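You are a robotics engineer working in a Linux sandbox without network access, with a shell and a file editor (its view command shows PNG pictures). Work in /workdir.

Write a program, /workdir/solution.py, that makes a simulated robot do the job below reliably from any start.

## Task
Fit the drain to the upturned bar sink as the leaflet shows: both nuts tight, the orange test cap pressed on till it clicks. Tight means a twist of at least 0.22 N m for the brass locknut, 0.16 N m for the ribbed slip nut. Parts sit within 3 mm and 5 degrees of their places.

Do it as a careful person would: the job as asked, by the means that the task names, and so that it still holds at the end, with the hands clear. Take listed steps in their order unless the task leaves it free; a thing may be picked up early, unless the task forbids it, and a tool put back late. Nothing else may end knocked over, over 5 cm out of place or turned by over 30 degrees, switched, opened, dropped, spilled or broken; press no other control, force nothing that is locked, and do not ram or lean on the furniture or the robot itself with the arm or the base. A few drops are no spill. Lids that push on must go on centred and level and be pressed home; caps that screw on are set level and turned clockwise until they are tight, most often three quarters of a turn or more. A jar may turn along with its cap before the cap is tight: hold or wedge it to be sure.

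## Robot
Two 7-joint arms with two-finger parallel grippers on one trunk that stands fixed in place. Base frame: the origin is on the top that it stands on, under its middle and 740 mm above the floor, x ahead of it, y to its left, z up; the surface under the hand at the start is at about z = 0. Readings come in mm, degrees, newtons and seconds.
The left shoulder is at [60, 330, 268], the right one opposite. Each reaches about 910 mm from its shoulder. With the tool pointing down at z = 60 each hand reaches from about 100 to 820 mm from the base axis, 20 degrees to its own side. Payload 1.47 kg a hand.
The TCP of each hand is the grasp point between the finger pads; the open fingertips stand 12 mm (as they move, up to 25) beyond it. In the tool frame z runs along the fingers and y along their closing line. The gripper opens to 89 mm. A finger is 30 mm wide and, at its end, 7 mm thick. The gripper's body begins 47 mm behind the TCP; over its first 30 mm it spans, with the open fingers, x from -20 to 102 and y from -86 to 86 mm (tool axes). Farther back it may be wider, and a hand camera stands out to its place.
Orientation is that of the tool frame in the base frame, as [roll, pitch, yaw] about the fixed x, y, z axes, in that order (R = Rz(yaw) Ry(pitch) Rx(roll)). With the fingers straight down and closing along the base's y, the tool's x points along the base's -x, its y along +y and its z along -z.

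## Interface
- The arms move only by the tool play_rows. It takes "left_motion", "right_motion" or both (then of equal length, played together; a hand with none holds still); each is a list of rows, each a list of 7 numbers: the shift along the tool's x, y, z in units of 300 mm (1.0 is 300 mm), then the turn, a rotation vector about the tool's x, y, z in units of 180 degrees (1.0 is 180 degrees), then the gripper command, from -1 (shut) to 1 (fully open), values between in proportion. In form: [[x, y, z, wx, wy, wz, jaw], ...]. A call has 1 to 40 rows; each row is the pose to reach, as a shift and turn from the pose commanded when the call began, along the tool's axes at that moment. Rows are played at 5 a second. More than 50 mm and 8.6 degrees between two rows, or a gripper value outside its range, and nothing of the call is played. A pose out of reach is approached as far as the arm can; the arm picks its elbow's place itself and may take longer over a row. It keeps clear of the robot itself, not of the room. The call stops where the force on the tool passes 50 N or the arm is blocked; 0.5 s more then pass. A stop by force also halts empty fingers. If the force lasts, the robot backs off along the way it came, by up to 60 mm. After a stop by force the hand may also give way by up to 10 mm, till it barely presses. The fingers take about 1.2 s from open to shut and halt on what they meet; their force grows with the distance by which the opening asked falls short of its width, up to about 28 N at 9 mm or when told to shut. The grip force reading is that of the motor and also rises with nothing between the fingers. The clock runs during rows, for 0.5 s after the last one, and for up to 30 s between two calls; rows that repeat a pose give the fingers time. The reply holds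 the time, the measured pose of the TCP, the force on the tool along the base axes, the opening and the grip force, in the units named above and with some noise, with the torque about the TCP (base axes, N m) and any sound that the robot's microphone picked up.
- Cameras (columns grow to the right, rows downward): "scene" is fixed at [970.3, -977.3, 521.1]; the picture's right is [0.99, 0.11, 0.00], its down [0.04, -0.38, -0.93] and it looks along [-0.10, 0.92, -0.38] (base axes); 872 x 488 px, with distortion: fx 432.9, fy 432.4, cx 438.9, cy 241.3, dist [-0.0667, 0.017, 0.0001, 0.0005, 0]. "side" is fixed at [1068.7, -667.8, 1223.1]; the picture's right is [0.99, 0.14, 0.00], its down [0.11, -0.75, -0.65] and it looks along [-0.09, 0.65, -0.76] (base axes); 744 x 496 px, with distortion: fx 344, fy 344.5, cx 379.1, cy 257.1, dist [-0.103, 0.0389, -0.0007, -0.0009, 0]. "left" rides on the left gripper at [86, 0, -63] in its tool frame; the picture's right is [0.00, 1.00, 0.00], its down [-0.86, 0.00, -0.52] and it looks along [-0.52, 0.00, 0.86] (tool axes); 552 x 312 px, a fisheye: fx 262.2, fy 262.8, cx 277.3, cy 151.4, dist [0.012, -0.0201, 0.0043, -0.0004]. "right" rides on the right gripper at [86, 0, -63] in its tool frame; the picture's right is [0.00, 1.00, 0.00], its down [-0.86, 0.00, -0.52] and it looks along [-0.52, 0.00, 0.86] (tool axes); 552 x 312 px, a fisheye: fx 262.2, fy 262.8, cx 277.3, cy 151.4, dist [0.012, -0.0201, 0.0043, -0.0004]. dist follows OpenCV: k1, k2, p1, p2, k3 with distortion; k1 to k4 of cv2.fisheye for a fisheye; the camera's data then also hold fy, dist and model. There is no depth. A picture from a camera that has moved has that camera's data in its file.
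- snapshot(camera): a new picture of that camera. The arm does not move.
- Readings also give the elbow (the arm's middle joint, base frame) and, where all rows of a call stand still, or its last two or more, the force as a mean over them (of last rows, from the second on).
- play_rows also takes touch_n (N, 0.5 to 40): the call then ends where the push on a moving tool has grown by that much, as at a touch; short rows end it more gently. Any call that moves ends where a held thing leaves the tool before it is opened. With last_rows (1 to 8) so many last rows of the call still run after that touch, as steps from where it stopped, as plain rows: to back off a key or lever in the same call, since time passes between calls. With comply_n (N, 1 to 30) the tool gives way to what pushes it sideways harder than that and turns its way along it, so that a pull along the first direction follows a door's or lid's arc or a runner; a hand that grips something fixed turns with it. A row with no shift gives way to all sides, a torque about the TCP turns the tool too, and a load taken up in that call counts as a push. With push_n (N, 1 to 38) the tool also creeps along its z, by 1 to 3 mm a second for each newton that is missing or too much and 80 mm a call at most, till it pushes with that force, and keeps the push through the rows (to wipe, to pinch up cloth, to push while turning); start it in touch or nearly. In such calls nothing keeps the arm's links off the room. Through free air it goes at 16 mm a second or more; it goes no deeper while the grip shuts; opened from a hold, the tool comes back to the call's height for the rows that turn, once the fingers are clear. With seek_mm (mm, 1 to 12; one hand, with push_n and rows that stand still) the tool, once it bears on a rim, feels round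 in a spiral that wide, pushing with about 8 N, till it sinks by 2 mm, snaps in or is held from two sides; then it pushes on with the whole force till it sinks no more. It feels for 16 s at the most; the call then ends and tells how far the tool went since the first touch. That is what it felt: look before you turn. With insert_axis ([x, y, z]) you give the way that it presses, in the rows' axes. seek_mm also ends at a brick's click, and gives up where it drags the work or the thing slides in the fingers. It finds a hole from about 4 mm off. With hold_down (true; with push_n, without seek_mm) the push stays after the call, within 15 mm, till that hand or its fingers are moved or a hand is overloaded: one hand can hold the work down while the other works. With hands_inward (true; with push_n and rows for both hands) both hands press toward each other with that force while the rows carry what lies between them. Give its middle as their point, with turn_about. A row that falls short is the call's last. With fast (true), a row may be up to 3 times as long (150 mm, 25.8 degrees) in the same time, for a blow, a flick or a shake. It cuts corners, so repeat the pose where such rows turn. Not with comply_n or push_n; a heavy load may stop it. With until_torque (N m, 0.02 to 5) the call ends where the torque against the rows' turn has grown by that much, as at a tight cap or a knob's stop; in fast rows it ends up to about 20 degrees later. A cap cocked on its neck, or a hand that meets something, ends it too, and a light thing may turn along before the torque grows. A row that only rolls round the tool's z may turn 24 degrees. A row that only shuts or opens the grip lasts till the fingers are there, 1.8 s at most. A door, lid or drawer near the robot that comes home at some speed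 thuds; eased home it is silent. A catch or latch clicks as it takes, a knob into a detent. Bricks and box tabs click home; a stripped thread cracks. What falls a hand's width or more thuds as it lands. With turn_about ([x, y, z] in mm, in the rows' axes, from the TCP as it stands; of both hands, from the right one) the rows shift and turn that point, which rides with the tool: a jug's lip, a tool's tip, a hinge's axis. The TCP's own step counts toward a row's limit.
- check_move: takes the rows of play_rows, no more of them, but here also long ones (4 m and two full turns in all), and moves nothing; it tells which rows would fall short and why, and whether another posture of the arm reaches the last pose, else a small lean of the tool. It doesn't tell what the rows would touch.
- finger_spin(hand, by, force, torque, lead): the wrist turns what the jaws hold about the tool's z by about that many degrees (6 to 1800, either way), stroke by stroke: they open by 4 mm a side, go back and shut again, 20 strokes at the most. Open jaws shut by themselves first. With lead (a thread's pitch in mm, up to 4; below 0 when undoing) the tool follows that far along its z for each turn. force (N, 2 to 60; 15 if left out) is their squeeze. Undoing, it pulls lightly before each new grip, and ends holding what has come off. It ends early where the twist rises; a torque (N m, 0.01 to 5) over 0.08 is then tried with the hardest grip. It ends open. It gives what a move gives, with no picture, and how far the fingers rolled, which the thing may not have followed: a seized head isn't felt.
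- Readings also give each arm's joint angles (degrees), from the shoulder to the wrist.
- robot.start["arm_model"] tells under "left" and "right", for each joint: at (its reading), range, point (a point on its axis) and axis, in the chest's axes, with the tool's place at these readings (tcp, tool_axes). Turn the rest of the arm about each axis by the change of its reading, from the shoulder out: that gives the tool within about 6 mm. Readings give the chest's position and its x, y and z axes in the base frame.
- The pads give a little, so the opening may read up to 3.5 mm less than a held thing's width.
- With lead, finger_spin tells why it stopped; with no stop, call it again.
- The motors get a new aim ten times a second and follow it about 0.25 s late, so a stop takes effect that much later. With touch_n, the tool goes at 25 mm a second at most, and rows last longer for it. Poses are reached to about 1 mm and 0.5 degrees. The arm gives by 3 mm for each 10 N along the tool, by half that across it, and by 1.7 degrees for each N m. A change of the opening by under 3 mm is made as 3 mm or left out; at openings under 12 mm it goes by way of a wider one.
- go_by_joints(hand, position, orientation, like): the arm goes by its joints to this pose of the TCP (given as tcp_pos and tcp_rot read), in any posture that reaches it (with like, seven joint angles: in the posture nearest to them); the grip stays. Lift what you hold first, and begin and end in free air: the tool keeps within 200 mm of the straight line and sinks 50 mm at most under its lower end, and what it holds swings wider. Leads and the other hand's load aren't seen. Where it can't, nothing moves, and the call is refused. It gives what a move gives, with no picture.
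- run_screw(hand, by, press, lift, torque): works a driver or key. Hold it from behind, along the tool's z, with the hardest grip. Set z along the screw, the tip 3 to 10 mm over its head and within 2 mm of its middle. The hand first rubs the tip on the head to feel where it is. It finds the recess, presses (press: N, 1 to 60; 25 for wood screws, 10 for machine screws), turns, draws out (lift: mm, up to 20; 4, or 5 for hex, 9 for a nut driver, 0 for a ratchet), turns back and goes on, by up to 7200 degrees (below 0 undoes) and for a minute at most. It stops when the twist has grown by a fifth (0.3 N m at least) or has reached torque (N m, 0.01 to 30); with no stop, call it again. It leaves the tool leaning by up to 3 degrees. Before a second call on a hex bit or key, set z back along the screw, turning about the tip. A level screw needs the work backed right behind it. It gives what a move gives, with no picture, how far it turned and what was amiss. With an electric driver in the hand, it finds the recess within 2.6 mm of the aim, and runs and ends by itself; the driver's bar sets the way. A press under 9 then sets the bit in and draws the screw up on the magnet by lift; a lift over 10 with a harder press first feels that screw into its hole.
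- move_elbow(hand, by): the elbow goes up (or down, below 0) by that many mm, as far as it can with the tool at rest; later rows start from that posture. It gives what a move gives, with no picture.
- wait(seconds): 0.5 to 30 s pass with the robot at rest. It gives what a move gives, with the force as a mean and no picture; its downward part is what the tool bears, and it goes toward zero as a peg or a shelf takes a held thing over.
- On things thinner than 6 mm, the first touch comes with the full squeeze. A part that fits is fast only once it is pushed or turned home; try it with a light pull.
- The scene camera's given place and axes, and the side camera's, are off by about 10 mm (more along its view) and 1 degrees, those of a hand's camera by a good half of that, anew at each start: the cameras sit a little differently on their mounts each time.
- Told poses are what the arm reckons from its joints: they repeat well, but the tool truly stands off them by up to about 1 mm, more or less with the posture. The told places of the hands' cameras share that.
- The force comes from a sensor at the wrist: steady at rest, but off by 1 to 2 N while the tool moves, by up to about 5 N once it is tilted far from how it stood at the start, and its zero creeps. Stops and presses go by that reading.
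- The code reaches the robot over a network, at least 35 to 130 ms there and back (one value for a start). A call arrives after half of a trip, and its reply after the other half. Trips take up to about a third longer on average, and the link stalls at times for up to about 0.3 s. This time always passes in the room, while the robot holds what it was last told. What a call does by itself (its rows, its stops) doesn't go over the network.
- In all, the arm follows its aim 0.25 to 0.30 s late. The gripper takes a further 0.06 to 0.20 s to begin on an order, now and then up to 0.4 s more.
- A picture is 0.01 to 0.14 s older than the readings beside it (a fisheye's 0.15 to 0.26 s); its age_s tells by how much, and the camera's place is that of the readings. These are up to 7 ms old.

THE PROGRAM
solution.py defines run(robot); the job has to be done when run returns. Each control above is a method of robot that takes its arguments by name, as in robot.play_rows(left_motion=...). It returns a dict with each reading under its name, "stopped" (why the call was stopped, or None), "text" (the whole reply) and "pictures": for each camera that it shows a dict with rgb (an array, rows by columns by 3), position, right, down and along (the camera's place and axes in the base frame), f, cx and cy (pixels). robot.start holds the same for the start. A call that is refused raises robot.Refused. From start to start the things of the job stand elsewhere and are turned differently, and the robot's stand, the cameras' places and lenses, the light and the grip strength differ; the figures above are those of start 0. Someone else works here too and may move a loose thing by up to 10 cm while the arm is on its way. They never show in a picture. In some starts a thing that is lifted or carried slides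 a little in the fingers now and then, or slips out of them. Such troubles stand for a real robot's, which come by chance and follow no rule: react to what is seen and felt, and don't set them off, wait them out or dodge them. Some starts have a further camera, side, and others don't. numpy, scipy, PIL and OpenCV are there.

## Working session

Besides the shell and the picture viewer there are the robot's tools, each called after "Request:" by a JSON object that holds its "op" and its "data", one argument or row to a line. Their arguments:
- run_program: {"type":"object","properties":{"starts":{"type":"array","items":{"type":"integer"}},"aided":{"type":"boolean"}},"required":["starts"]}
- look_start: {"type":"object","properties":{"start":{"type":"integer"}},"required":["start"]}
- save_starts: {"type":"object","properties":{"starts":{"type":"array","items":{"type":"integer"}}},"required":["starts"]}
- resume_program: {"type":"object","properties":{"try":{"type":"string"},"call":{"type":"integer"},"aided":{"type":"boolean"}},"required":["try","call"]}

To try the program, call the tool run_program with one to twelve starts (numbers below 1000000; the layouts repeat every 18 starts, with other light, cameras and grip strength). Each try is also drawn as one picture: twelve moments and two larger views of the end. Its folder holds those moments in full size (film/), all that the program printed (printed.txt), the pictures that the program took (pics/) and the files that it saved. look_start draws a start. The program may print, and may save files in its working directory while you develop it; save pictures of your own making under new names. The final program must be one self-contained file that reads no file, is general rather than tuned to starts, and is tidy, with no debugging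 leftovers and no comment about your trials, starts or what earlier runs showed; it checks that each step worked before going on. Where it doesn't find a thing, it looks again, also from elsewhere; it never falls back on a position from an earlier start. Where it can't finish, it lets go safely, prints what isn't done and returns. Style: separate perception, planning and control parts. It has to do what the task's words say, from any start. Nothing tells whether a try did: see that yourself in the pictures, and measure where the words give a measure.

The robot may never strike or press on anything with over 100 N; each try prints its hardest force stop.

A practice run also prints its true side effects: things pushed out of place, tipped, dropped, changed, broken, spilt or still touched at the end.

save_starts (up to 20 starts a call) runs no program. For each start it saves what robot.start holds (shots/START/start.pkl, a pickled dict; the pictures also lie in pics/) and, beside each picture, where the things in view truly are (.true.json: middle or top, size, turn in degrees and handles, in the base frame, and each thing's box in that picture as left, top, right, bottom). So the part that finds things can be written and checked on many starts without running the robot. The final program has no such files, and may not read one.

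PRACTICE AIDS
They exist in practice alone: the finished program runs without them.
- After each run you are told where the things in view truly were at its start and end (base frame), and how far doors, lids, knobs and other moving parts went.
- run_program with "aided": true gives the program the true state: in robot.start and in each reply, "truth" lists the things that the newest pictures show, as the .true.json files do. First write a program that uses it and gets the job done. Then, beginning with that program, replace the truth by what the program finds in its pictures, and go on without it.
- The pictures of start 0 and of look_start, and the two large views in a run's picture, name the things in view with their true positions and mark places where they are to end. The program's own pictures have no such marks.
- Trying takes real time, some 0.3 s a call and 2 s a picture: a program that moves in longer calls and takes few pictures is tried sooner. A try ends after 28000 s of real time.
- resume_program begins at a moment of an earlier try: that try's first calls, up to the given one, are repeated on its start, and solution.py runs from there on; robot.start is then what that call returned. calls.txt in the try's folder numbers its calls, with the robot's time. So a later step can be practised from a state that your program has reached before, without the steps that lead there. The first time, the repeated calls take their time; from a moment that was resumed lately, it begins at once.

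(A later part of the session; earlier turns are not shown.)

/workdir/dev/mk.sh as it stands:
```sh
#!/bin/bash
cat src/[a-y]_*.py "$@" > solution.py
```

Request:
{"op": "run_program", "data": {
  "starts": [0,1,2,3,6,7,9,11],
  "aided": true
}}

```text
start 0: the program ran to its end; ended at 1461 s after 899 calls; force stops 0; side effects: none; picture: runs/053_start0/film.png
truly, at the start (base frame, mm): upturned bar sink middle [492.0, 37.0, 70.0], turned -74.0 degrees; rubber gasket middle [609.0, -223.0, 23.0], turned 101.0 degrees; friction ring middle [544.0, -308.0, 22.0], turned 101.0 degrees; tailpiece washer middle [474.0, 485.0, 6.0], turned 35.0 degrees; flanged tailpiece middle [472.0, 310.0, 47.0], turned 163.0 degrees; brass locknut middle [452.0, -255.0, 27.0], turned 101.0 degrees; ribbed slip nut middle [633.0, 443.0, 9.0], turned -54.0 degrees; test cap middle [346.0, 393.0, 10.0], turned -162.0 degrees; leaflet middle [199.0, -36.0, 133.0], turned 90.0 degrees; pipe board middle [490.0, 360.0, 15.0], turned 90.0 degrees; ring board middle [537.0, -273.0, 11.0], turned 101.0 degrees
truly, at the end (base frame, mm): upturned bar sink middle [492.0, 37.0, 70.0], turned -74.0 degrees; rubber gasket middle [562.0, -138.0, 2.0], turned 120.0 degrees; friction ring middle [567.0, -101.0, 4.0], turned -140.0 degrees; tailpiece washer middle [545.0, 83.0, 106.0], turned -27.0 degrees; flanged tailpiece middle [402.0, 202.0, 18.0], turned 87.0 degrees; brass locknut middle [457.0, -172.0, 10.0], turned -43.0 degrees; ribbed slip nut middle [592.0, 519.0, 9.0], turned -77.0 degrees; test cap middle [481.0, 501.0, 10.0], turned 173.0 degrees; pipe board middle [490.0, 360.0, 15.0], turned 90.0 degrees; ring board middle [537.0, -274.0,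 11.0], turned 101.0 degrees
 gasket p14 k15 z195 -> [518 -47 102] t0 wall-26 OK tilt 0/1 0
on ring p23 k12 z185 -> [ 567 -101    4] t177 wall39 FAIL no safe way there was found now [ 567 -101    4] t177 wall39 ['no safe way there was found.']
locknut p43 k2 z146 -> [ 452 -172    6] t0 wall74 OK tilt 0/0 2
 washer p59 k17 z210 -> [540  81 106] t0 wall-56 FAIL the tailpiece washer is no longer where  now [540  81 106] t0 wall-56 ['the P is no longer where it was.', 'the P was not found.']
ilpiece p113 k16 z231 -> [446  77 118] t92 wall-64 OK tilt 92/93 0
lip nut p124 k4 z123 -> [637 339   9] t0 wall134 OK tilt 0/0 0
est cap p133 k6 z171 -> [480 365  19] t180 wall203 OK tilt 180/3 0
done 0/7, 137 pictures, cpu 368s, wall 1879s

start 1: the program ran to its end; ended at 1700 s after 1040 calls; force stops 0; side effects: drain friction is still touched; picture: runs/053_start1/film.png
truly, at the start (base frame, mm): upturned bar sink middle [479.0, 4.0, 70.0], turned -168.0 degrees; rubber gasket middle [583.0, -278.0, 23.0], turned 88.0 degrees; friction ring middle [500.0, -344.0, 22.0], turned 88.0 degrees; tailpiece washer middle [584.0, 227.0, 8.0], turned -32.0 degrees; flanged tailpiece middle [318.0, 363.0, 17.0], turned 88.0 degrees; brass locknut middle [423.0, -271.0, 27.0], turned 88.0 degrees; ribbed slip nut middle [610.0, 446.0, 9.0], turned 179.0 degrees; test cap middle [543.0, 315.0, 19.0], turned 102.0 degrees; leaflet middle [190.0, 51.0, 133.0], turned 88.0 degrees; pipe board middle [467.0, 308.0, 15.0], turned 96.0 degrees
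truly, at the end (base frame, mm): upturned bar sink middle [479.0, 7.0, 70.0], turned -168.0 degrees; rubber gasket middle [623.0, -258.0, 15.0], turned 69.0 degrees; friction ring middle [476.0, -567.0, 296.0], turned -31.0 degrees; tailpiece washer middle [574.0, 134.0, 8.0], turned -23.0 degrees; flanged tailpiece middle [523.0, 201.0, 38.0], turned 115.0 degrees; brass locknut middle [479.0, 7.0, 120.0], turned 162.0 degrees; ribbed slip nut middle [582.0, 379.0, 9.0], turned 178.0 degrees; test cap middle [607.0, 313.0, 10.0], turned -164.0 degrees; pipe board middle [467.0, 308.0, 15.0], turned 96.0 degrees; ring board middle [505.0, -309.0, 11.0], turned 87.0 degrees
 gasket p14 k1 z123 -> [ 614 -257   17] t23 wall169 OK tilt 23/23 0
on ring p24 k2 z123 -> [ 517 -307   17] t14 wall198 FAIL the friction ring was not found now [311 168 290] t76 wall81 ['the P is no longer where it was.', 'the P was not found.', 'the fingers did not close on the P.']
locknut p68 k20 z220 -> [479   7 120] t0 wall-112 on spigot 0
 washer p73 k7 z157 -> [574 134   8] t0 wall4 FAIL the tailpiece washer was not found now [574 134   8] t0 wall4 ['the P is no longer where it was.', 'the P was not found.']
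ilpiece p131 k15 z226 -> [529 203  41] t15 wall67 OK tilt 19/19 2
lip nut p154 k4 z124 -> [623 336   9] t0 wall177 OK tilt 0/0 2
est cap p168 k2 z120 -> [653 309  10] t180 wall144 OK tilt 180/2 0
done 0/7, 172 pictures, cpu 450s, wall 2896s

start 2: the program ran to its end; ended at 1934 s after 1113 calls; force stops 0; side effects: drain gasket on the floor; picture: runs/053_start2/film.png
truly, at the start (base frame, mm): upturned bar sink middle [493.0, 123.0, 70.0], turned -21.0 degrees; rubber gasket middle [604.0, -173.0, 23.0], turned 96.0 degrees; friction ring middle [532.0, -251.0, 22.0], turned 96.0 degrees; tailpiece washer middle [373.0, 339.0, 6.0], turned 138.0 degrees; flanged tailpiece middle [350.0, 439.0, 38.0], turned -62.0 degrees; brass locknut middle [445.0, -190.0, 27.0], turned 96.0 degrees; ribbed slip nut middle [554.0, 548.0, 9.0], turned 114.0 degrees; test cap middle [634.0, 412.0, 10.0], turned 178.0 degrees; leaflet middle [197.0, 28.0, 133.0], turned 90.0 degrees; ring board middle [528.0, -216.0, 11.0], turned 96.0 degrees
truly, at the end (base frame, mm): 
truly, parts that move: teal box left front ear turns from 90 (shut) to 0 (open) degrees: 0 at the start, 0 to 0 on the way, 0 at the end; teal box front wall turns from 90 (shut) to 0 (open) degrees: 0 at the start, 0 to 0 on the way, 0 at the end; teal box right front ear turns from 90 (shut) to 0 (open) degrees: 0 at the start, 0 to 0 on the way, 0 at the end
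 gasket p14 k5 z158 -> [ 377  271 -738] t0 wall45 FAIL the rubber gasket was not found now [ 377  271 -738] t0 wall47 ['the P was not found.']
on ring p76 k11 z192 -> [558 -53   2] t2 wall27 FAIL the fingers did not close on the frictio now [576 -38   2] t3 wall19 ['the fingers did not close on the P.']
locknut p99 k5 z150 -> [471 -82   6] t180 wall86 OK tilt 180/0 0
 washer p108 k10 z180 -> [373 339   6] t0 wall76 FAIL the tailpiece washer is no longer where  now [373 339   6] t0 wall75 ['the P was not found.']
ilpiece p165 k18 z254 -> [350 439  38] t0 wall133 OK tilt 0/1 0
lip nut p176 k7 z128 -> [554 548   9] t0 wall303 FAIL the slip nut lies the wrong way up now [554 548   9] t0 wall302 ['the P lies the wrong way up.']
est cap p187 k15 z206 -> [634 412  10] t0 wall204 OK tilt 0/0 0
done 0/7, 192 pictures, cpu 595s, wall 2489s

start 3: the program ran to its end; ended at 1180 s after 862 calls; force stops 0; side effects: none; picture: runs/053_start3/film.png
truly, at the start (base frame, mm): upturned bar sink middle [497.0, 12.0, 70.0], turned 99.0 degrees; rubber gasket middle [543.0, -245.0, 23.0], turned 107.0 degrees; friction ring middle [488.0, -335.0, 22.0], turned 107.0 degrees; tailpiece washer middle [400.0, 307.0, 6.0], turned -47.0 degrees; flanged tailpiece middle [510.0, 258.0, 17.0], turned 162.0 degrees; brass locknut middle [390.0, -292.0, 27.0], turned 107.0 degrees; ribbed slip nut middle [367.0, 418.0, 9.0], turned -86.0 degrees; test cap middle [618.0, 353.0, 16.0], turned 163.0 degrees; leaflet middle [179.0, -22.0, 133.0], turned 95.0 degrees; ring board middle [477.0, -302.0, 11.0], turned 107.0 degrees; pipe board middle [517.0, 399.0, 15.0], turned 80.0 degrees
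truly, at the end (base frame, mm): upturned bar sink middle [497.0, 12.0, 70.0], turned 99.0 degrees; rubber gasket middle [593.0, -232.0, 14.0], turned 103.0 degrees; friction ring middle [487.0, -300.0, 17.0], turned 127.0 degrees; tailpiece washer middle [327.0, 338.0, 6.0], turned -145.0 degrees; flanged tailpiece middle [343.0, 172.0, 38.0], turned -23.0 degrees; brass locknut middle [494.0, -193.0, 6.0], turned -141.0 degrees; ribbed slip nut middle [517.0, 262.0, 9.0], turned 114.0 degrees; test cap middle [614.0, 230.0, 10.0], turned -116.0 degrees; pipe board middle [517.0, 399.0, 15.0], turned 80.0 degrees; ring board middle [491.0, -316.0, 11.0], turned 104.0 degrees
 gasket p14 k2 z131 -> [ 569 -211   16] t23 wall117 OK tilt 23/23 0
on ring p24 k1 z117 -> [ 505 -319   17] t13 wall213 OK tilt 14/14 3
locknut p41 k19 z217 -> [ 537 -193   11] t10 wall93 OK tilt 10/10 0
 washer p61 k8 z125 -> [326 338   6] t0 wall235 OK tilt 0/1 0
ilpiece p69 k14 z219 -> [388 127  40] t0 wall17 OK tilt 0/0 2
lip nut p94 k5 z133 -> [427 262   9] t180 wall144 OK tilt 178/1 3
est cap p115 k6 z153 -> [659 365  10] t180 wall208 OK tilt 180/1 0
done 0/7, 119 pictures, cpu 201s, wall 1437s

start 6: the program ran to its end; ended at 1045 s after 697 calls; force stops 0; side effects: none; picture: runs/053_start6/film.png
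truly, at the start (base frame, mm): upturned bar sink middle [479.0, 42.0, 70.0], turned 86.0 degrees; rubber gasket middle [589.0, -205.0, 23.0], turned 98.0 degrees; friction ring middle [519.0, -286.0, 22.0], turned 98.0 degrees; tailpiece washer middle [503.0, 228.0, 6.0], turned 54.0 degrees; flanged tailpiece middle [557.0, 467.0, 38.0], turned 13.0 degrees; brass locknut middle [431.0, -227.0, 27.0], turned 98.0 degrees; ribbed slip nut middle [350.0, 413.0, 9.0], turned 178.0 degrees; test cap middle [528.0, 395.0, 19.0], turned 75.0 degrees; leaflet middle [187.0, -16.0, 133.0], turned 91.0 degrees; ring board middle [515.0, -251.0, 11.0], turned 98.0 degrees; pipe board middle [490.0, 360.0, 15.0], turned 90.0 degrees
truly, at the end (base frame, mm): upturned bar sink middle [479.0, 42.0, 70.0], turned 86.0 degrees; rubber gasket middle [547.0, -173.0, 11.0], turned 24.0 degrees; friction ring middle [560.0, -265.0, 17.0], turned 63.0 degrees; tailpiece washer middle [525.0, 94.0, 106.0], turned -130.0 degrees; flanged tailpiece middle [478.0, 42.0, 178.0], turned 97.0 degrees; brass locknut middle [370.0, -134.0, 6.0], turned 5.0 degrees; ribbed slip nut middle [534.0, 522.0, 9.0], turned 134.0 degrees; test cap middle [518.0, 228.0, 10.0], turned -87.0 degrees; pipe board middle [490.0, 360.0, 15.0], turned 90.0 degrees; teal box front wall middle [448.0, 50.0, -228.0], turned to 0.0 degrees (shut 90.0, open 0.0); leaflet middle [187.0, -15.0, 133.0], turned 91.0 degrees; ring board middle [519.0, -252.0, 11.0], turned 95.0 degrees
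truly, parts that move: teal box front wall turns from 90 (shut) to 0 (open) degrees: 0 at the start, 0 to 0 on the way, 0 at the end
 gasket p14 k14 z213 -> [539 -37 102] t0 wall-41 OK tilt 0/1 0
on ring p22 k2 z126 -> [ 531 -249   17] t14 wall171 OK tilt 13/13 4
locknut p42 k10 z196 -> [326 -89   7] t2 wall27 OK tilt 2/2 0
 washer p53 k18 z221 -> [497  59 199] t2 wall-97 FAIL no safe way there was found now [497  59 199] t2 wall-96 ['no safe way there was found.', 'the P is no longer where it was.']
ilpiece p75 k20 z268 -> [478  42 178] t0 wall-114 on spigot 0
lip nut p80 k11 z230 -> [534 207   9] t0 wall53 OK tilt 0/0 0
est cap p88 k17 z293 -> [472 183  12] t175 wall25 OK tilt 175/4 0
done 0/7, 93 pictures, cpu 191s, wall 1331s

start 7: the program ran to its end; ended at 1802 s after 1104 calls; force stops 0; side effects: drain slip nut on the floor; drain test cap on the floor; picture: runs/053_start7/film.png
truly, at the start (base frame, mm): upturned bar sink middle [516.0, 9.0, 70.0], turned 91.0 degrees; rubber gasket middle [569.0, -235.0, 23.0], turned 101.0 degrees; friction ring middle [504.0, -320.0, 22.0], turned 101.0 degrees; tailpiece washer middle [349.0, 229.0, 6.0], turned 169.0 degrees; flanged tailpiece middle [426.0, 484.0, 17.0], turned 168.0 degrees; brass locknut middle [412.0, -267.0, 27.0], turned 101.0 degrees; ribbed slip nut middle [606.0, 267.0, 13.0], turned 97.0 degrees; test cap middle [632.0, 356.0, 10.0], turned 92.0 degrees; leaflet middle [212.0, -58.0, 133.0], turned 84.0 degrees; ring board middle [497.0, -285.0, 11.0], turned 101.0 degrees; pipe board middle [490.0, 360.0, 15.0], turned 90.0 degrees
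truly, at the end (base frame, mm): 
 gasket p14 k8 z160 -> [ 439 -179    4] t177 wall72 OK tilt 180/0 0
on ring p26 k5 z146 -> [ 504 -320   22] t0 wall214 FAIL the fingers did not close on the frictio now [ 504 -320   22] t0 wall215 ['the fingers did not close on the P.']
locknut p45 k4 z151 -> [ 470 -147    9] t178 wall41 OK tilt 178/3 0
 washer p53 k13 z209 -> [475 164   6] t0 wall40 OK tilt 0/0 0
rehearsal broke tailpiece washer the right arm was stopped: stopped in row 4 (right hand): the held thing left the tool; the commanded pose is now the measured one
ilpiece p65 k5 z119 -> [426 484  17] t92 wall361 OK tilt 92/93 0
lip nut p74 k13 z202 -> [606 267  13] t11 wall139 FAIL the slip nut was not found now [606 267  13] t11 wall139 ['the P lies the wrong way up.', 'the P was not found.']
est cap p134 k13 z207 -> [632 356  10] t0 wall227 FAIL the test cap was not found now [632 356  10] t0 wall227 ['the P was not found.']
done 0/7, 192 pictures, cpu 414s, wall 2159s

start 9: the program ran to its end; ended at 2385 s after 1442 calls; force stops 1, the hardest at 50 N; side effects: drain seal on the floor; picture: runs/053_start9/film.png
truly, at the start (base frame, mm): upturned bar sink middle [497.0, 30.0, 70.0], turned 165.0 degrees; rubber gasket middle [579.0, -245.0, 23.0], turned 108.0 degrees; friction ring middle [525.0, -336.0, 22.0], turned 108.0 degrees; tailpiece washer middle [624.0, 468.0, 6.0], turned -16.0 degrees; flanged tailpiece middle [393.0, 527.0, 17.0], turned 24.0 degrees; brass locknut middle [427.0, -295.0, 27.0], turned 108.0 degrees; ribbed slip nut middle [529.0, 482.0, 18.0], turned -94.0 degrees; test cap middle [494.0, 262.0, 10.0], turned -30.0 degrees; leaflet middle [197.0, -42.0, 133.0], turned 87.0 degrees; ring board middle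 [514.0, -303.0, 11.0], turned 108.0 degrees
truly, at the end (base frame, mm): upturned bar sink middle [497.0, 30.0, 70.0], turned 165.0 degrees; rubber gasket middle [499.0, 22.0, 131.0], turned -162.0 degrees; friction ring middle [543.0, -334.0, 17.0], turned 102.0 degrees; tailpiece washer middle [1871.0, 1302.0, -734.0], turned 125.0 degrees; flanged tailpiece middle [522.0, 259.0, 17.0], turned -122.0 degrees; brass locknut middle [487.0, -290.0, 15.0], turned 107.0 degrees; ribbed slip nut middle [554.0, 246.0, 23.0], turned -86.0 degrees; test cap middle [538.0, 545.0, 10.0], turned -20.0 degrees; pipe board middle [507.0, 399.0, 15.0], turned 95.0 degrees
 gasket p14 k20 z224 -> [499  22 131] t48 wall-108 FAIL the rubber gasket was not found now [499  22 131] t48 wall-108 ['the P was not found.']
on ring p81 k2 z159 -> [ 541 -320   17] t13 wall211 FAIL the fingers did not close on the frictio now [ 543 -334   17] t13 wall226 ['a finger met something beside the P.', 'the P is no longer where it was.', 'the fingers did not close on the P.']
locknut p101 k5 z162 -> [ 491 -260   15] t0 wall168 OK tilt 0/0 3
 washer p127 k6 z128 -> [1871 1302 -734] t180 wall1471 FAIL the tailpiece washer was not found now [1871 1302 -734] t180 wall1470 ['no safe way there was found.', 'the P was not found.']
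ilpiece p171 k9 z159 -> [517 251  17] t92 wall103 FAIL the tailpiece was not found now [517 251  17] t92 wall103 ['the P was not found.']
lip nut p233 k14 z203 -> [559 196   9] t0 wall60 OK tilt 0/0 0
est cap p245 k6 z143 -> [537 186  10] t0 wall45 OK tilt 0/0 0
done 0/7, 249 pictures, cpu 701s, wall 2945s

start 11: the program ran to its end; ended at 1328 s after 918 calls; force stops 0; side effects: none; picture: runs/053_start11/film.png
truly, at the start (base frame, mm): upturned bar sink middle [491.0, 17.0, 70.0], turned 74.0 degrees; rubber gasket middle [629.0, -254.0, 23.0], turned 90.0 degrees; friction ring middle [550.0, -325.0, 22.0], turned 90.0 degrees; tailpiece washer middle [543.0, 307.0, 15.0], turned 160.0 degrees; flanged tailpiece middle [440.0, 341.0, 47.0], turned 84.0 degrees; brass locknut middle [469.0, -255.0, 27.0], turned 90.0 degrees; ribbed slip nut middle [533.0, 378.0, 18.0], turned -106.0 degrees; test cap middle [364.0, 303.0, 16.0], turned 105.0 degrees; leaflet middle [193.0, -4.0, 133.0], turned 85.0 degrees; ring board middle [549.0, -290.0, 11.0], turned 90.0 degrees; pipe board middle [486.0, 320.0, 15.0], turned 68.0 degrees
truly, at the end (base frame, mm): upturned bar sink middle [491.0, 17.0, 70.0], turned 74.0 degrees; rubber gasket middle [518.0, -78.0, 102.0], turned 153.0 degrees; friction ring middle [517.0, -31.0, 103.0], turned 168.0 degrees; tailpiece washer middle [617.0, 241.0, 6.0], turned -13.0 degrees; flanged tailpiece middle [272.0, 267.0, 18.0], turned -94.0 degrees; brass locknut middle [473.0, -181.0, 11.0], turned 83.0 degrees; ribbed slip nut middle [594.0, 421.0, 9.0], turned 39.0 degrees; test cap middle [357.0, 204.0, 10.0], turned 68.0 degrees; pipe board middle [486.0, 321.0, 15.0], turned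 68.0 degrees; leaflet middle [194.0, -5.0, 133.0], turned 85.0 degrees
 gasket p14 k17 z211 -> [509 -48 102] t0 wall-58 OK tilt 0/0 0
rehearsal broke rubber gasket the right arm was stopped: stopped (right hand): the held thing left the tool; the commanded pose is now the measured one
on ring p23 k17 z201 -> [515 -32 103] t5 wall-75 FAIL the friction ring was not found now [515 -32 103] t5 wall-75 ['the P was not found.']
locknut p90 k15 z227 -> [516 -91 109] t14 wall-19 OK tilt 14/14 0
 washer p100 k12 z188 -> [563 276  15] t180 wall154 OK tilt 180/2 0
ilpiece p110 k7 z198 -> [448 220  18] t92 wall68 OK tilt 92/92 0
lip nut p120 k8 z155 -> [593 150  10] t2 wall42 OK tilt 3/2 0
est cap p128 k18 z222 -> [488  68 110] t180 wall-67 OK tilt 180/2 0
done 0/7, 133 pictures, cpu 235s, wall 1583s
```

```bash
cd /workdir; dev/mk.sh dev/trace.py
```

```text
(no output)
```

Request:
{"op": "run_program", "data": {
  "starts": [120,121,122,123,124,125,126,127,128,129,130,131],
  "aided": true
}}

```text
start 120: the program ran to its end; ended at 1099 s after 754 calls; force stops 0; side effects: none; picture: runs/054_start120/film.png
truly, at the start (base frame, mm): upturned bar sink middle [514.0, 72.0, 70.0], turned 99.0 degrees; rubber gasket middle [623.0, -174.0, 23.0], turned 87.0 degrees; friction ring middle [539.0, -240.0, 22.0], turned 87.0 degrees; tailpiece washer middle [402.0, 423.0, 15.0], turned -179.0 degrees; flanged tailpiece middle [627.0, 347.0, 38.0], turned -101.0 degrees; brass locknut middle [463.0, -166.0, 27.0], turned 87.0 degrees; ribbed slip nut middle [481.0, 550.0, 14.0], turned -145.0 degrees; test cap middle [406.0, 276.0, 10.0], turned -4.0 degrees; leaflet middle [182.0, 42.0, 133.0], turned 91.0 degrees
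truly, at the end (base frame, mm): upturned bar sink middle [514.0, 72.0, 70.0], turned 99.0 degrees; rubber gasket middle [514.0, 73.0, 102.0], turned 0.0 degrees; friction ring middle [515.0, 72.0, 105.0], turned 179.0 degrees; tailpiece washer middle [515.0, 72.0, 141.0], turned 123.0 degrees; flanged tailpiece middle [515.0, 72.0, 180.0], turned -83.0 degrees; brass locknut middle [514.0, 72.0, 111.0], turned 151.0 degrees; ribbed slip nut middle [514.0, 72.0, 140.0], turned -9.0 degrees; test cap middle [515.0, 72.0, 212.0], turned -105.0 degrees; pipe board middle [467.0, 443.0, 15.0], turned 105.0 degrees
#353 Setback: the tailpiece is no longer where it was.
done 7/7, 57 pictures, cpu 82s, wall 1752s

start 121: the program ran to its end; ended at 919 s after 579 calls; force stops 0; side effects: none; picture: runs/054_start121/film.png
truly, at the start (base frame, mm): upturned bar sink middle [498.0, 9.0, 70.0], turned 12.0 degrees; rubber gasket middle [618.0, -266.0, 23.0], turned 77.0 degrees; friction ring middle [525.0, -316.0, 22.0], turned 77.0 degrees; tailpiece washer middle [621.0, 299.0, 17.0], turned 88.0 degrees; flanged tailpiece middle [370.0, 237.0, 38.0], turned -126.0 degrees; brass locknut middle [462.0, -230.0, 27.0], turned 77.0 degrees; ribbed slip nut middle [388.0, 424.0, 9.0], turned -25.0 degrees; test cap middle [634.0, 405.0, 19.0], turned -55.0 degrees; leaflet middle [194.0, 67.0, 133.0], turned 88.0 degrees
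truly, at the end (base frame, mm): upturned bar sink middle [496.0, 8.0, 70.0], turned 11.0 degrees; rubber gasket middle [497.0, 9.0, 102.0], turned 166.0 degrees; friction ring middle [495.0, 8.0, 105.0], turned 163.0 degrees; tailpiece washer middle [496.0, 9.0, 141.0], turned -42.0 degrees; flanged tailpiece middle [496.0, 8.0, 180.0], turned 167.0 degrees; brass locknut middle [496.0, 8.0, 111.0], turned 151.0 degrees; ribbed slip nut middle [496.0, 8.0, 140.0], turned -7.0 degrees; test cap middle [496.0, 8.0, 212.0], turned 42.0 degrees; pipe board middle [548.0, 358.0, 15.0], turned 99.0 degrees; ring board middle [532.0, -282.0, 11.0], turned 77.0 degrees
done 7/7, 52 pictures, cpu 76s, wall 1358s

start 122: the program ran to its end; ended at 921 s after 572 calls; force stops 0; side effects: none; picture: runs/054_start122/film.png
truly, at the start (base frame, mm): upturned bar sink middle [481.0, 107.0, 70.0], turned 160.0 degrees; rubber gasket middle [604.0, -225.0, 23.0], turned 86.0 degrees; friction ring middle [519.0, -289.0, 22.0], turned 86.0 degrees; tailpiece washer middle [349.0, 469.0, 6.0], turned -74.0 degrees; flanged tailpiece middle [439.0, 374.0, 47.0], turned 6.0 degrees; brass locknut middle [444.0, -213.0, 27.0], turned 86.0 degrees; ribbed slip nut middle [631.0, 447.0, 9.0], turned -114.0 degrees; test cap middle [484.0, 522.0, 10.0], turned -1.0 degrees; leaflet middle [175.0, 33.0, 133.0], turned 87.0 degrees; ring board middle [521.0, -254.0, 11.0], turned 86.0 degrees
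truly, at the end (base frame, mm): upturned bar sink middle [482.0, 104.0, 70.0], turned 159.0 degrees; rubber gasket middle [482.0, 105.0, 102.0], turned -6.0 degrees; friction ring middle [482.0, 104.0, 105.0], turned 178.0 degrees; flanged tailpiece middle [481.0, 104.0, 180.0], turned -54.0 degrees; brass locknut middle [482.0, 104.0, 111.0], turned 156.0 degrees; ribbed slip nut middle [482.0, 104.0, 140.0], turned 80.0 degrees; test cap middle [481.0, 104.0, 212.0], turned -105.0 degrees; pipe board middle [488.0, 403.0, 15.0], turned 89.0 degrees; ring board middle [521.0, -254.0, 11.0], turned 86.0 degrees
done 7/7, 51 pictures, cpu 76s, wall 1377s

start 123: the program ran to its end; ended at 955 s after 653 calls; force stops 0; side effects: none; picture: runs/054_start123/film.png
truly, at the start (base frame, mm): upturned bar sink middle [472.0, 13.0, 70.0], turned -79.0 degrees; rubber gasket middle [600.0, -234.0, 23.0], turned 95.0 degrees; friction ring middle [527.0, -310.0, 22.0], turned 95.0 degrees; tailpiece washer middle [626.0, 371.0, 6.0], turned -102.0 degrees; flanged tailpiece middle [627.0, 492.0, 38.0], turned 129.0 degrees; brass locknut middle [441.0, -248.0, 27.0], turned 95.0 degrees; ribbed slip nut middle [493.0, 491.0, 9.0], turned -45.0 degrees; test cap middle [370.0, 394.0, 19.0], turned -139.0 degrees; leaflet middle [181.0, -12.0, 133.0], turned 96.0 degrees; ring board middle [524.0, -275.0, 11.0], turned 95.0 degrees; pipe board middle [462.0, 332.0, 15.0], turned 93.0 degrees
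truly, at the end (base frame, mm): upturned bar sink middle [473.0, 11.0, 70.0], turned -81.0 degrees; rubber gasket middle [474.0, 11.0, 102.0], turned -6.0 degrees; friction ring middle [472.0, 12.0, 105.0], turned 174.0 degrees; tailpiece washer middle [473.0, 11.0, 141.0], turned -180.0 degrees; flanged tailpiece middle [474.0, 11.0, 180.0], turned -145.0 degrees; brass locknut middle [473.0, 11.0, 111.0], turned -168.0 degrees; ribbed slip nut middle [473.0, 11.0, 140.0], turned -124.0 degrees; test cap middle [474.0, 11.0, 212.0], turned -82.0 degrees; pipe board middle [462.0, 332.0, 15.0], turned 93.0 degrees; ring board middle [524.0, -275.0, 11.0], turned 95.0 degrees
done 7/7, 56 pictures, cpu 78s, wall 1386s

start 124: the program ran to its end; ended at 967 s after 655 calls; force stops 0; side effects: none; picture: runs/054_start124/film.png
truly, at the start (base frame, mm): upturned bar sink middle [490.0, 89.0, 70.0], turned 9.0 degrees; rubber gasket middle [615.0, -184.0, 23.0], turned 91.0 degrees; friction ring middle [537.0, -256.0, 22.0], turned 91.0 degrees; tailpiece washer middle [523.0, 548.0, 6.0], turned -24.0 degrees; flanged tailpiece middle [531.0, 281.0, 38.0], turned -12.0 degrees; brass locknut middle [456.0, -188.0, 27.0], turned 91.0 degrees; ribbed slip nut middle [629.0, 502.0, 9.0], turned 59.0 degrees; test cap middle [368.0, 297.0, 10.0], turned 109.0 degrees; leaflet middle [200.0, -9.0, 133.0], turned 96.0 degrees; ring board middle [536.0, -221.0, 11.0], turned 91.0 degrees
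truly, at the end (base frame, mm): upturned bar sink middle [492.0, 89.0, 70.0], turned 5.0 degrees; rubber gasket middle [491.0, 89.0, 102.0], turned -4.0 degrees; friction ring middle [491.0, 89.0, 105.0], turned 175.0 degrees; tailpiece washer middle [492.0, 89.0, 141.0], turned 65.0 degrees; flanged tailpiece middle [492.0, 90.0, 180.0], turned -89.0 degrees; brass locknut middle [492.0, 89.0, 111.0], turned -168.0 degrees; ribbed slip nut middle [492.0, 89.0, 140.0], turned 163.0 degrees; test cap middle [492.0, 90.0, 212.0], turned 95.0 degrees; pipe board middle [490.0, 410.0, 15.0], turned 90.0 degrees
done 7/7, 51 pictures, cpu 69s, wall 1583s

start 125: the program ran to its end; ended at 189 s after 151 calls; force stops 0; side effects: none; picture: runs/054_start125/film.png
truly, at the start (base frame, mm): upturned bar sink middle [438.0, 35.0, 70.0], turned 48.0 degrees; rubber gasket middle [331.0, -248.0, 23.0], turned 31.0 degrees; friction ring middle [230.0, -216.0, 22.0], turned 31.0 degrees; tailpiece washer middle [674.0, 416.0, 11.0], turned -107.0 degrees; flanged tailpiece middle [702.0, 100.0, 38.0], turned 13.0 degrees; brass locknut middle [248.0, -111.0, 27.0], turned 31.0 degrees; ribbed slip nut middle [588.0, 155.0, 9.0], turned 46.0 degrees; test cap middle [714.0, 367.0, 19.0], turned -145.0 degrees; leaflet middle [277.0, 303.0, 133.0], turned 49.0 degrees
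truly, at the end (base frame, mm): upturned bar sink middle [438.0, 35.0, 70.0], turned 48.0 degrees; rubber gasket middle [331.0, -248.0, 23.0], turned 31.0 degrees; friction ring middle [230.0, -216.0, 22.0], turned 31.0 degrees; tailpiece washer middle [674.0, 416.0, 11.0], turned -107.0 degrees; flanged tailpiece middle [702.0, 100.0, 38.0], turned 13.0 degrees; brass locknut middle [248.0, -111.0, 27.0], turned 31.0 degrees; ribbed slip nut middle [588.0, 155.0, 9.0], turned 46.0 degrees; test cap middle [714.0, 367.0, 19.0], turned -145.0 degrees; leaflet middle [277.0, 303.0, 133.0], turned 49.0 degrees
#11 Setback: no safe way there was found.
#21 Setback: no safe way there was found.
#31 Setback: no safe way there was found.
#41 Setback: no safe way there was found.
#51 Setback: no safe way there was found.
#61 Setback: no safe way there was found.
#71 Setback: no safe way there was found.
#81 Setback: no safe way there was found.
#91 Setback: no safe way there was found.
#101 Setback: no safe way there was found.
#111 Setback: no safe way there was found.
#121 Setback: no safe way there was found.
#131 Setback: no safe way there was found.
#141 Setback: no safe way there was found.
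#151 Stopped: no safe way there was found. Not done: rubber gasket, friction ring, locknut, tailpiece washer, tailpiece, slip nut, test cap.
done 0/7, 30 pictures, cpu 15s, wall 206s

start 126: the program ran to its end; ended at 993 s after 674 calls; force stops 0; side effects: none; picture: runs/054_start126/film.png
truly, at the start (base frame, mm): upturned bar sink middle [492.0, 37.0, 70.0], turned -74.0 degrees; rubber gasket middle [609.0, -223.0, 23.0], turned 101.0 degrees; friction ring middle [544.0, -308.0, 22.0], turned 101.0 degrees; tailpiece washer middle [474.0, 485.0, 6.0], turned 35.0 degrees; flanged tailpiece middle [472.0, 310.0, 47.0], turned 163.0 degrees; brass locknut middle [452.0, -255.0, 27.0], turned 101.0 degrees; ribbed slip nut middle [633.0, 443.0, 9.0], turned -54.0 degrees; test cap middle [346.0, 393.0, 10.0], turned -162.0 degrees; leaflet middle [199.0, -36.0, 133.0], turned 90.0 degrees
truly, at the end (base frame, mm): upturned bar sink middle [491.0, 37.0, 70.0], turned -77.0 degrees; rubber gasket middle [490.0, 37.0, 102.0], turned 176.0 degrees; friction ring middle [491.0, 36.0, 105.0], turned 174.0 degrees; tailpiece washer middle [492.0, 36.0, 141.0], turned 166.0 degrees; flanged tailpiece middle [492.0, 37.0, 180.0], turned -153.0 degrees; brass locknut middle [491.0, 37.0, 111.0], turned -162.0 degrees; ribbed slip nut middle [491.0, 37.0, 140.0], turned 89.0 degrees; test cap middle [492.0, 37.0, 212.0], turned -132.0 degrees; pipe board middle [490.0, 360.0, 15.0], turned 90.0 degrees; ring board middle [537.0, -273.0, 11.0], turned 101.0 degrees
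#313 Setback: the tailpiece washer is no longer where it was.
done 7/7, 54 pictures, cpu 79s, wall 1500s

start 127: the program ran to its end; ended at 989 s after 669 calls; force stops 0; side effects: none; picture: runs/054_start127/film.png
truly, at the start (base frame, mm): upturned bar sink middle [479.0, 4.0, 70.0], turned -168.0 degrees; rubber gasket middle [583.0, -278.0, 23.0], turned 88.0 degrees; friction ring middle [500.0, -344.0, 22.0], turned 88.0 degrees; tailpiece washer middle [584.0, 227.0, 8.0], turned -32.0 degrees; flanged tailpiece middle [318.0, 363.0, 17.0], turned 88.0 degrees; brass locknut middle [423.0, -271.0, 27.0], turned 88.0 degrees; ribbed slip nut middle [610.0, 446.0, 9.0], turned 179.0 degrees; test cap middle [543.0, 315.0, 19.0], turned 102.0 degrees; leaflet middle [190.0, 51.0, 133.0], turned 88.0 degrees; pipe board middle [467.0, 308.0, 15.0], turned 96.0 degrees
truly, at the end (base frame, mm): upturned bar sink middle [476.0, 4.0, 70.0], turned -173.0 degrees; rubber gasket middle [475.0, 3.0, 102.0], turned -4.0 degrees; friction ring middle [476.0, 4.0, 105.0], turned 171.0 degrees; tailpiece washer middle [475.0, 4.0, 141.0], turned -162.0 degrees; flanged tailpiece middle [476.0, 4.0, 180.0], turned 102.0 degrees; brass locknut middle [476.0, 4.0, 111.0], turned 152.0 degrees; ribbed slip nut middle [476.0, 4.0, 140.0], turned -156.0 degrees; test cap middle [476.0, 4.0, 212.0], turned 66.0 degrees; ring board middle [501.0, -309.0, 11.0], turned 88.0 degrees; pipe board middle [467.0, 308.0, 15.0], turned 96.0 degrees
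#416 Setback: the slip nut is no longer where it was.
done 7/7, 60 pictures, cpu 92s, wall 1501s

start 128: the program ran to its end; ended at 968 s after 619 calls; force stops 0; side effects: none; picture: runs/054_start128/film.png
truly, at the start (base frame, mm): upturned bar sink middle [493.0, 123.0, 70.0], turned -21.0 degrees; rubber gasket middle [604.0, -173.0, 23.0], turned 96.0 degrees; friction ring middle [532.0, -251.0, 22.0], turned 96.0 degrees; tailpiece washer middle [373.0, 339.0, 6.0], turned 138.0 degrees; flanged tailpiece middle [350.0, 439.0, 38.0], turned -62.0 degrees; brass locknut middle [445.0, -190.0, 27.0], turned 96.0 degrees; ribbed slip nut middle [554.0, 548.0, 9.0], turned 114.0 degrees; test cap middle [634.0, 412.0, 10.0], turned 178.0 degrees; leaflet middle [197.0, 28.0, 133.0], turned 90.0 degrees; ring board middle [528.0, -216.0, 11.0], turned 96.0 degrees; pipe board middle [490.0, 410.0, 15.0], turned 90.0 degrees
truly, at the end (base frame, mm): upturned bar sink middle [495.0, 120.0, 70.0], turned -23.0 degrees; rubber gasket middle [495.0, 120.0, 102.0], turned 2.0 degrees; friction ring middle [495.0, 120.0, 105.0], turned 177.0 degrees; tailpiece washer middle [496.0, 119.0, 141.0], turned 122.0 degrees; flanged tailpiece middle [496.0, 119.0, 180.0], turned -106.0 degrees; brass locknut middle [495.0, 120.0, 111.0], turned -160.0 degrees; ribbed slip nut middle [495.0, 120.0, 140.0], turned 179.0 degrees; test cap middle [496.0, 119.0, 212.0], turned -122.0 degrees; pipe board middle [490.0, 410.0, 15.0], turned 90.0 degrees
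#370 Setback: the slip nut cannot be lowered as it is held.
done 7/7, 55 pictures, cpu 81s, wall 1480s

start 129: the program ran to its end; ended at 1067 s after 731 calls; force stops 0; side effects: none; picture: runs/054_start129/film.png
truly, at the start (base frame, mm): upturned bar sink middle [497.0, 12.0, 70.0], turned 99.0 degrees; rubber gasket middle [543.0, -245.0, 23.0], turned 107.0 degrees; friction ring middle [488.0, -335.0, 22.0], turned 107.0 degrees; tailpiece washer middle [400.0, 307.0, 6.0], turned -47.0 degrees; flanged tailpiece middle [510.0, 258.0, 17.0], turned 162.0 degrees; brass locknut middle [390.0, -292.0, 27.0], turned 107.0 degrees; ribbed slip nut middle [367.0, 418.0, 9.0], turned -86.0 degrees; test cap middle [618.0, 353.0, 16.0], turned 163.0 degrees; leaflet middle [179.0, -22.0, 133.0], turned 95.0 degrees; ring board middle [477.0, -302.0, 11.0], turned 107.0 degrees
truly, at the end (base frame, mm): upturned bar sink middle [496.0, 12.0, 70.0], turned 97.0 degrees; rubber gasket middle [495.0, 12.0, 102.0], turned 13.0 degrees; friction ring middle [495.0, 11.0, 105.0], turned 10.0 degrees; tailpiece washer middle [496.0, 12.0, 141.0], turned -173.0 degrees; flanged tailpiece middle [496.0, 12.0, 180.0], turned 78.0 degrees; brass locknut middle [496.0, 12.0, 111.0], turned -165.0 degrees; ribbed slip nut middle [496.0, 12.0, 140.0], turned 174.0 degrees; test cap middle [496.0, 12.0, 212.0], turned 43.0 degrees; pipe board middle [517.0, 399.0, 15.0], turned 80.0 degrees; ring board middle [477.0, -302.0, 11.0], turned 107.0 degrees
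#355 Setback: the right arm was stopped: stopped in row 4 (right hand): the held thing left the tool; the commanded pose is now the measured one.
#356 Setback: the right arm was stopped: stopped in row 2 (right hand): the held thing left the tool; the commanded pose is now the measured one.
#357 Setback: the tailpiece is not in the hand.
done 7/7, 61 pictures, cpu 78s, wall 1534s

start 130: the program ran to its end; ended at 1302 s after 784 calls; force stops 0; side effects: none; picture: runs/054_start130/film.png
truly, at the start (base frame, mm): upturned bar sink middle [420.0, 36.0, 70.0], turned 51.0 degrees; rubber gasket middle [280.0, -229.0, 23.0], turned 45.0 degrees; friction ring middle [174.0, -221.0, 22.0], turned 45.0 degrees; tailpiece washer middle [680.0, 70.0, 6.0], turned -172.0 degrees; flanged tailpiece middle [476.0, 290.0, 17.0], turned -126.0 degrees; brass locknut middle [168.0, -115.0, 27.0], turned 45.0 degrees; ribbed slip nut middle [718.0, 267.0, 15.0], turned -118.0 degrees; test cap middle [588.0, 177.0, 19.0], turned 101.0 degrees; leaflet middle [281.0, 324.0, 133.0], turned 46.0 degrees; pipe board middle [618.0, 230.0, 15.0], turned 47.0 degrees
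truly, at the end (base frame, mm): upturned bar sink middle [419.0, 35.0, 70.0], turned 51.0 degrees; rubber gasket middle [419.0, 35.0, 102.0], turned -172.0 degrees; friction ring middle [419.0, 34.0, 105.0], turned -1.0 degrees; tailpiece washer middle [233.0, 103.0, 6.0], turned 114.0 degrees; flanged tailpiece middle [472.0, 322.0, 21.0], turned -22.0 degrees; brass locknut middle [419.0, 35.0, 111.0], turned 8.0 degrees; ribbed slip nut middle [465.0, 348.0, 25.0], turned -164.0 degrees; test cap middle [588.0, 177.0, 19.0], turned 101.0 degrees; leaflet middle [281.0, 324.0, 133.0], turned 46.0 degrees; pipe board middle [618.0, 230.0, 15.0], turned 47.0 degrees
#465 Setback: the slip nut is not seen on the spigot.
#484 Setback: the slip nut is no longer where it was.
#497 Setback: the slip nut lies the wrong way up.
#566 Setback: the slip nut was not found.
#584 Setback: the slip nut lies the wrong way up.
#584 Setback: the slip nut lies the wrong way up.
#639 Setback: the slip nut was not found.
#643 Setback: the slip nut lies the wrong way up.
#643 Setback: the slip nut lies the wrong way up.
#701 Setback: the slip nut lies the wrong way up.
#701 Setback: the slip nut lies the wrong way up.
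#701 Setback: the slip nut lies the wrong way up.
#750 Setback: the slip nut is no longer where it was.
#760 Setback: the slip nut is no longer where it was.
#779 Stopped: the slip nut is no longer where it was. Not done: slip nut, test cap.
done 5/7, 113 pictures, cpu 308s, wall 1693s

start 131: the program ran to its end; ended at 1028 s after 710 calls; force stops 0; side effects: none; picture: runs/054_start131/film.png
truly, at the start (base frame, mm): upturned bar sink middle [512.0, 29.0, 70.0], turned 161.0 degrees; rubber gasket middle [559.0, -258.0, 23.0], turned 82.0 degrees; friction ring middle [471.0, -317.0, 22.0], turned 82.0 degrees; tailpiece washer middle [386.0, 319.0, 11.0], turned 130.0 degrees; flanged tailpiece middle [549.0, 218.0, 17.0], turned -5.0 degrees; brass locknut middle [401.0, -237.0, 27.0], turned 82.0 degrees; ribbed slip nut middle [635.0, 463.0, 9.0], turned 164.0 degrees; test cap middle [467.0, 263.0, 16.0], turned -70.0 degrees; leaflet middle [192.0, 26.0, 133.0], turned 89.0 degrees; ring board middle [475.0, -282.0, 11.0], turned 82.0 degrees
truly, at the end (base frame, mm): upturned bar sink middle [510.0, 26.0, 70.0], turned 159.0 degrees; rubber gasket middle [510.0, 28.0, 102.0], turned 0.0 degrees; friction ring middle [510.0, 26.0, 105.0], turned 178.0 degrees; tailpiece washer middle [510.0, 27.0, 141.0], turned 58.0 degrees; flanged tailpiece middle [510.0, 27.0, 180.0], turned -39.0 degrees; brass locknut middle [510.0, 26.0, 111.0], turned 156.0 degrees; ribbed slip nut middle [510.0, 26.0, 140.0], turned -143.0 degrees; test cap middle [510.0, 27.0, 212.0], turned -101.0 degrees; pipe board middle [490.0, 360.0, 15.0], turned 90.0 degrees; ring board middle [475.0, -282.0, 11.0], turned 82.0 degrees
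truly, parts that move: teal box left front ear turns from 90 (shut) to 0 (open) degrees: 0 at the start, 0 to 0 on the way, 0 at the end; teal box left inner wall turns from 90 (shut) to 0 (open) degrees: 0 at the start, 0 to 0 on the way, 0 at the end; teal box left outer wall turns from 90 (shut) to 0 (open) degrees: 0 at the start, 0 to 0 on the way, 0 at the end; teal box front wall turns from 90 (shut) to 0 (open) degrees: 0 at the start, 0 to 0 on the way, 0 at the end; teal box right front ear turns from 90 (shut) to 0 (open) degrees: 0 at the start, 0 to 0 on the way, 0 at the end; teal box right outer wall turns from 90 (shut) to 0 (open) degrees: 0 at the start, 0 to 0 on the way, 0 at the end; teal box right inner wall turns from 90 (shut) to 0 (open) degrees: 0 at the start, 0 to 0 on the way, 0 at the end; teal box back wall turns from 90 (shut) to 0 (open) degrees: 0 at the start, 0 to 0 on the way, 0 at the end
#286 Setback: the fingers did not close on the tailpiece washer.
done 7/7, 61 pictures, cpu 87s, wall 1602s
```

```bash
cd /workdir; head -22 runs/054_start125/log.txt | cut -c1-200; echo; grep -n "washer" runs/054_start122/log.txt | tail -2 | cut -c1-200; echo; awk '$1>="#395" && $1<="#470" && length($1)==4' runs/054_start130/log.txt | cut -c1-210
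```

```text
#3 p0 5s start right c3/0 q[104 -26 -53  87  -1  85 -40] [400.  -39.5 541.7] t149.0 y90 
#9 p1 13s start right c3/0 q[103 -10 -44  81 -33  88  54] [440.5 -20.  541.7] t149.0 y0 
#11 p2 14s find_sink ([445.3  40.2 140. ] t0.0 y48, 0.61) 
#11 p2 14s find_leaflet ([274.7 306.   -0. ] t0.0 y-40, 0.49) 
#11 p2 14s >> Setback: no safe way there was found.
#14 p2 19s start right c2/0 q[ 96 -22 -50  86   5  85 -44] [400.  -39.5 541.7] t149.0 y90 
#19 p3 25s start right c3/0 q[ 96  -9 -39  81 -31  87  53] [440.5 -20.  541.7] t149.0 y0 
#21 p4 26s find_sink ([444.6  39.8 140. ] t0.0 y48, 0.64) 
#21 p4 26s find_leaflet ([274.8 305.6   0. ] t0.0 y-40, 0.48) 
#21 p4 26s >> Setback: no safe way there was found.
#24 p4 32s start right c3/0 q[ 84 -18 -43  86  12  86 -49] [400.  -39.5 541.7] t149.0 y90 
#29 p5 38s start right c3/0 q[ 82  -8 -27  82 -28  86  51] [440.5 -20.  541.7] t149.0 y0 
#31 p6 39s find_sink ([444.9  40.2 140. ] t0.0 y48, 0.61) 
#31 p6 39s find_leaflet ([274.6 306.2  -0. ] t0.0 y-40, 0.49) 
#31 p6 39s >> Setback: no safe way there was found.
#34 p6 44s start right c3/0 q[ 81 -17 -42  86  13  87 -50] [400.  -39.5 541.7] t149.0 y90 
#39 p7 50s start right c3/0 q[ 82  -8 -27  82 -28  86  51] [440.5 -20.  541.7] t149.0 y0 
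#41 p8 51s find_sink ([445.3  40.4 140. ] t0.0 y48, 0.59) 
#41 p8 51s find_leaflet ([275. 306.  -0.] t0.0 y-40, 0.48) 
#41 p8 51s >> Setback: no safe way there was found.
#44 p8 57s start right c3/0 q[ 81 -17 -42  86  13  87 -50] [400.  -39.5 541.7] t149.0 y90 
#49 p9 63s start right c3/0 q[ 82  -8 -27  82 -28  86  51] [440.5 -20.  541.7] t149.0 y0 

138:#305 p32 454s sight_on_stack tailpiece washer [482.3 106.4 141.5] t0.2 y-104 s=1.58| err [1.3 0.4 0.5] t0 y-178.0 
139:#305 p32 454s >> Fitted: tailpiece washer.

#396 p45 582s sight_again slip nut [718.1 268.1  18.1] t0.0 y-1 s=1.43| err [0.1 1.1 3.1] t15 y-118.0 
#396 p45 582s look_closer [718.1 268.1  18.1] t0.0 y-0 
#396 p45 582s nearby_grasp opt c22 [709.9 265.6  37.3] t156.0 y17 
#402 p46 589s sight_again slip nut [719.8 268.3  18.1] t0.0 y-0 s=1.49| err [1.8 1.3 3.1] t15 y-118.0 
#402 p46 589s look_closer [719.7 268.4  18.1] t0.0 y-1 
#402 p46 589s nearby_grasp opt c22 [711.5 265.9  37.3] t156.0 y17 
#405 p46 596s feel False left [711.3 265.7  37.4] F[0.  0.1 0.3] w64.8 short 0.5 
#410 p47 602s sight_held slip nut from [ 0.1 -0.  21.2] ax23.4 to [-0.3 -0.4 22.7] t150.4 y20 s=1.31 ax28.2 | err [ 2.1 -0.9 -1. ] t15 
#417 p47 612s start left c3/0 q[ 82  34 -44  67   1 107 129] [417.7  21.5 190.9] t150.4 y90 
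#419 p48 613s sight_held slip nut from [-0.3 -0.4 22.7] ax28.2 to [-0.4 -0.  22.7] t147.7 y20 s=1.36 ax30.5 | err [ 3.3 -0.4 -1.2] t11 
#419 p48 613s sight_stack [418.8  34.6 140. ] t0.0 y51 s=0.45| err [-0.2 -0.4  0. ] t0 y51.0 
#424 p48 622s feel True left [419.7  22.2 235.3] F[0.  0.2 0.1] w50.4 short 42.3 
#425 p48 623s lower False 
#428 p49 626s sight_held slip nut from [-0.4 -0.  22.7] ax30.5 to [-0.5  0.3 23. ] t149.4 y20 s=1.36 ax29.0 | err [ 2.  -0.6 -1.1] t7 
#435 p49 636s feel True left [418.5  22.3 235.6] F[0.  0.4 1. ] w50.4 short 44.0 
#438 p49 639s feel True left [420.2  21.7 235.5] F[-0.7  0.4  1.2] w50.4 short 43.9 
#441 p49 643s feel True left [419.3  23.8 235.3] F[-0.1  0.6  0.9] w50.4 short 43.7 
#444 p49 646s feel True left [417.8  22.  234.7] F[-0.3  0.3  0. ] w50.0 short 43.1 
#447 p49 649s feel True left [420.3  21.8 235.4] F[-0.1  0.7  0.8] w50.0 short 43.8 
#450 p49 658s feel False left [418.6  23.7 191. ] F[-0.2  0.4  0.2] w50.0 short 0.8 
#450 p49 658s lower True 
#451 p49 660s    text play_rows ['heard: thud']
#454 p50 662s sight_stack [418.8  36.3 140. ] t0.0 y51 s=0.37| err [-0.2  1.3  0. ] t0 y51.0 
#454 p50 662s sight_on_stack slip nut [418.8  36.3 149. ] t0.4 y73 s=1.03| err [ -46.2 -311.7  124. ] t90 y-164.0 
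#462 p50 673s start left c3/0 q[ 55  32 -39  71  26 102  18] [503.4  36.3 269.7] t160.0 y0 
#465 p51 676s sight_stack [418.4  35.  140. ] t0.0 y51 s=0.39| err [-0.6 -0.   0. ] t0 y51.0 
#465 p51 676s sight_on_stack slip nut [418.4  35.  148.6] t0.1 y51 s=0.79| err [ -46.6 -313.   123.6] t90 y-164.0 
#465 p51 676s >> Setback: the slip nut is not seen on the spigot.
#466 p51 678s start left c1/0 q[ 47  30 -27  72  20 100  22] [503.   35.  269.7] t160.0 y0 
#468 p52 679s sight_stack [418.5  34.9 140. ] t0.0 y51 s=0.37| err [-0.5 -0.1  0. ] t0 y51.0 
#468 p52 679s sight_on_stack slip nut [418.5  34.9 148.7] t0.2 y51 s=0.81| err [ -46.5 -313.1  123.7] t90 y-164.0 
```

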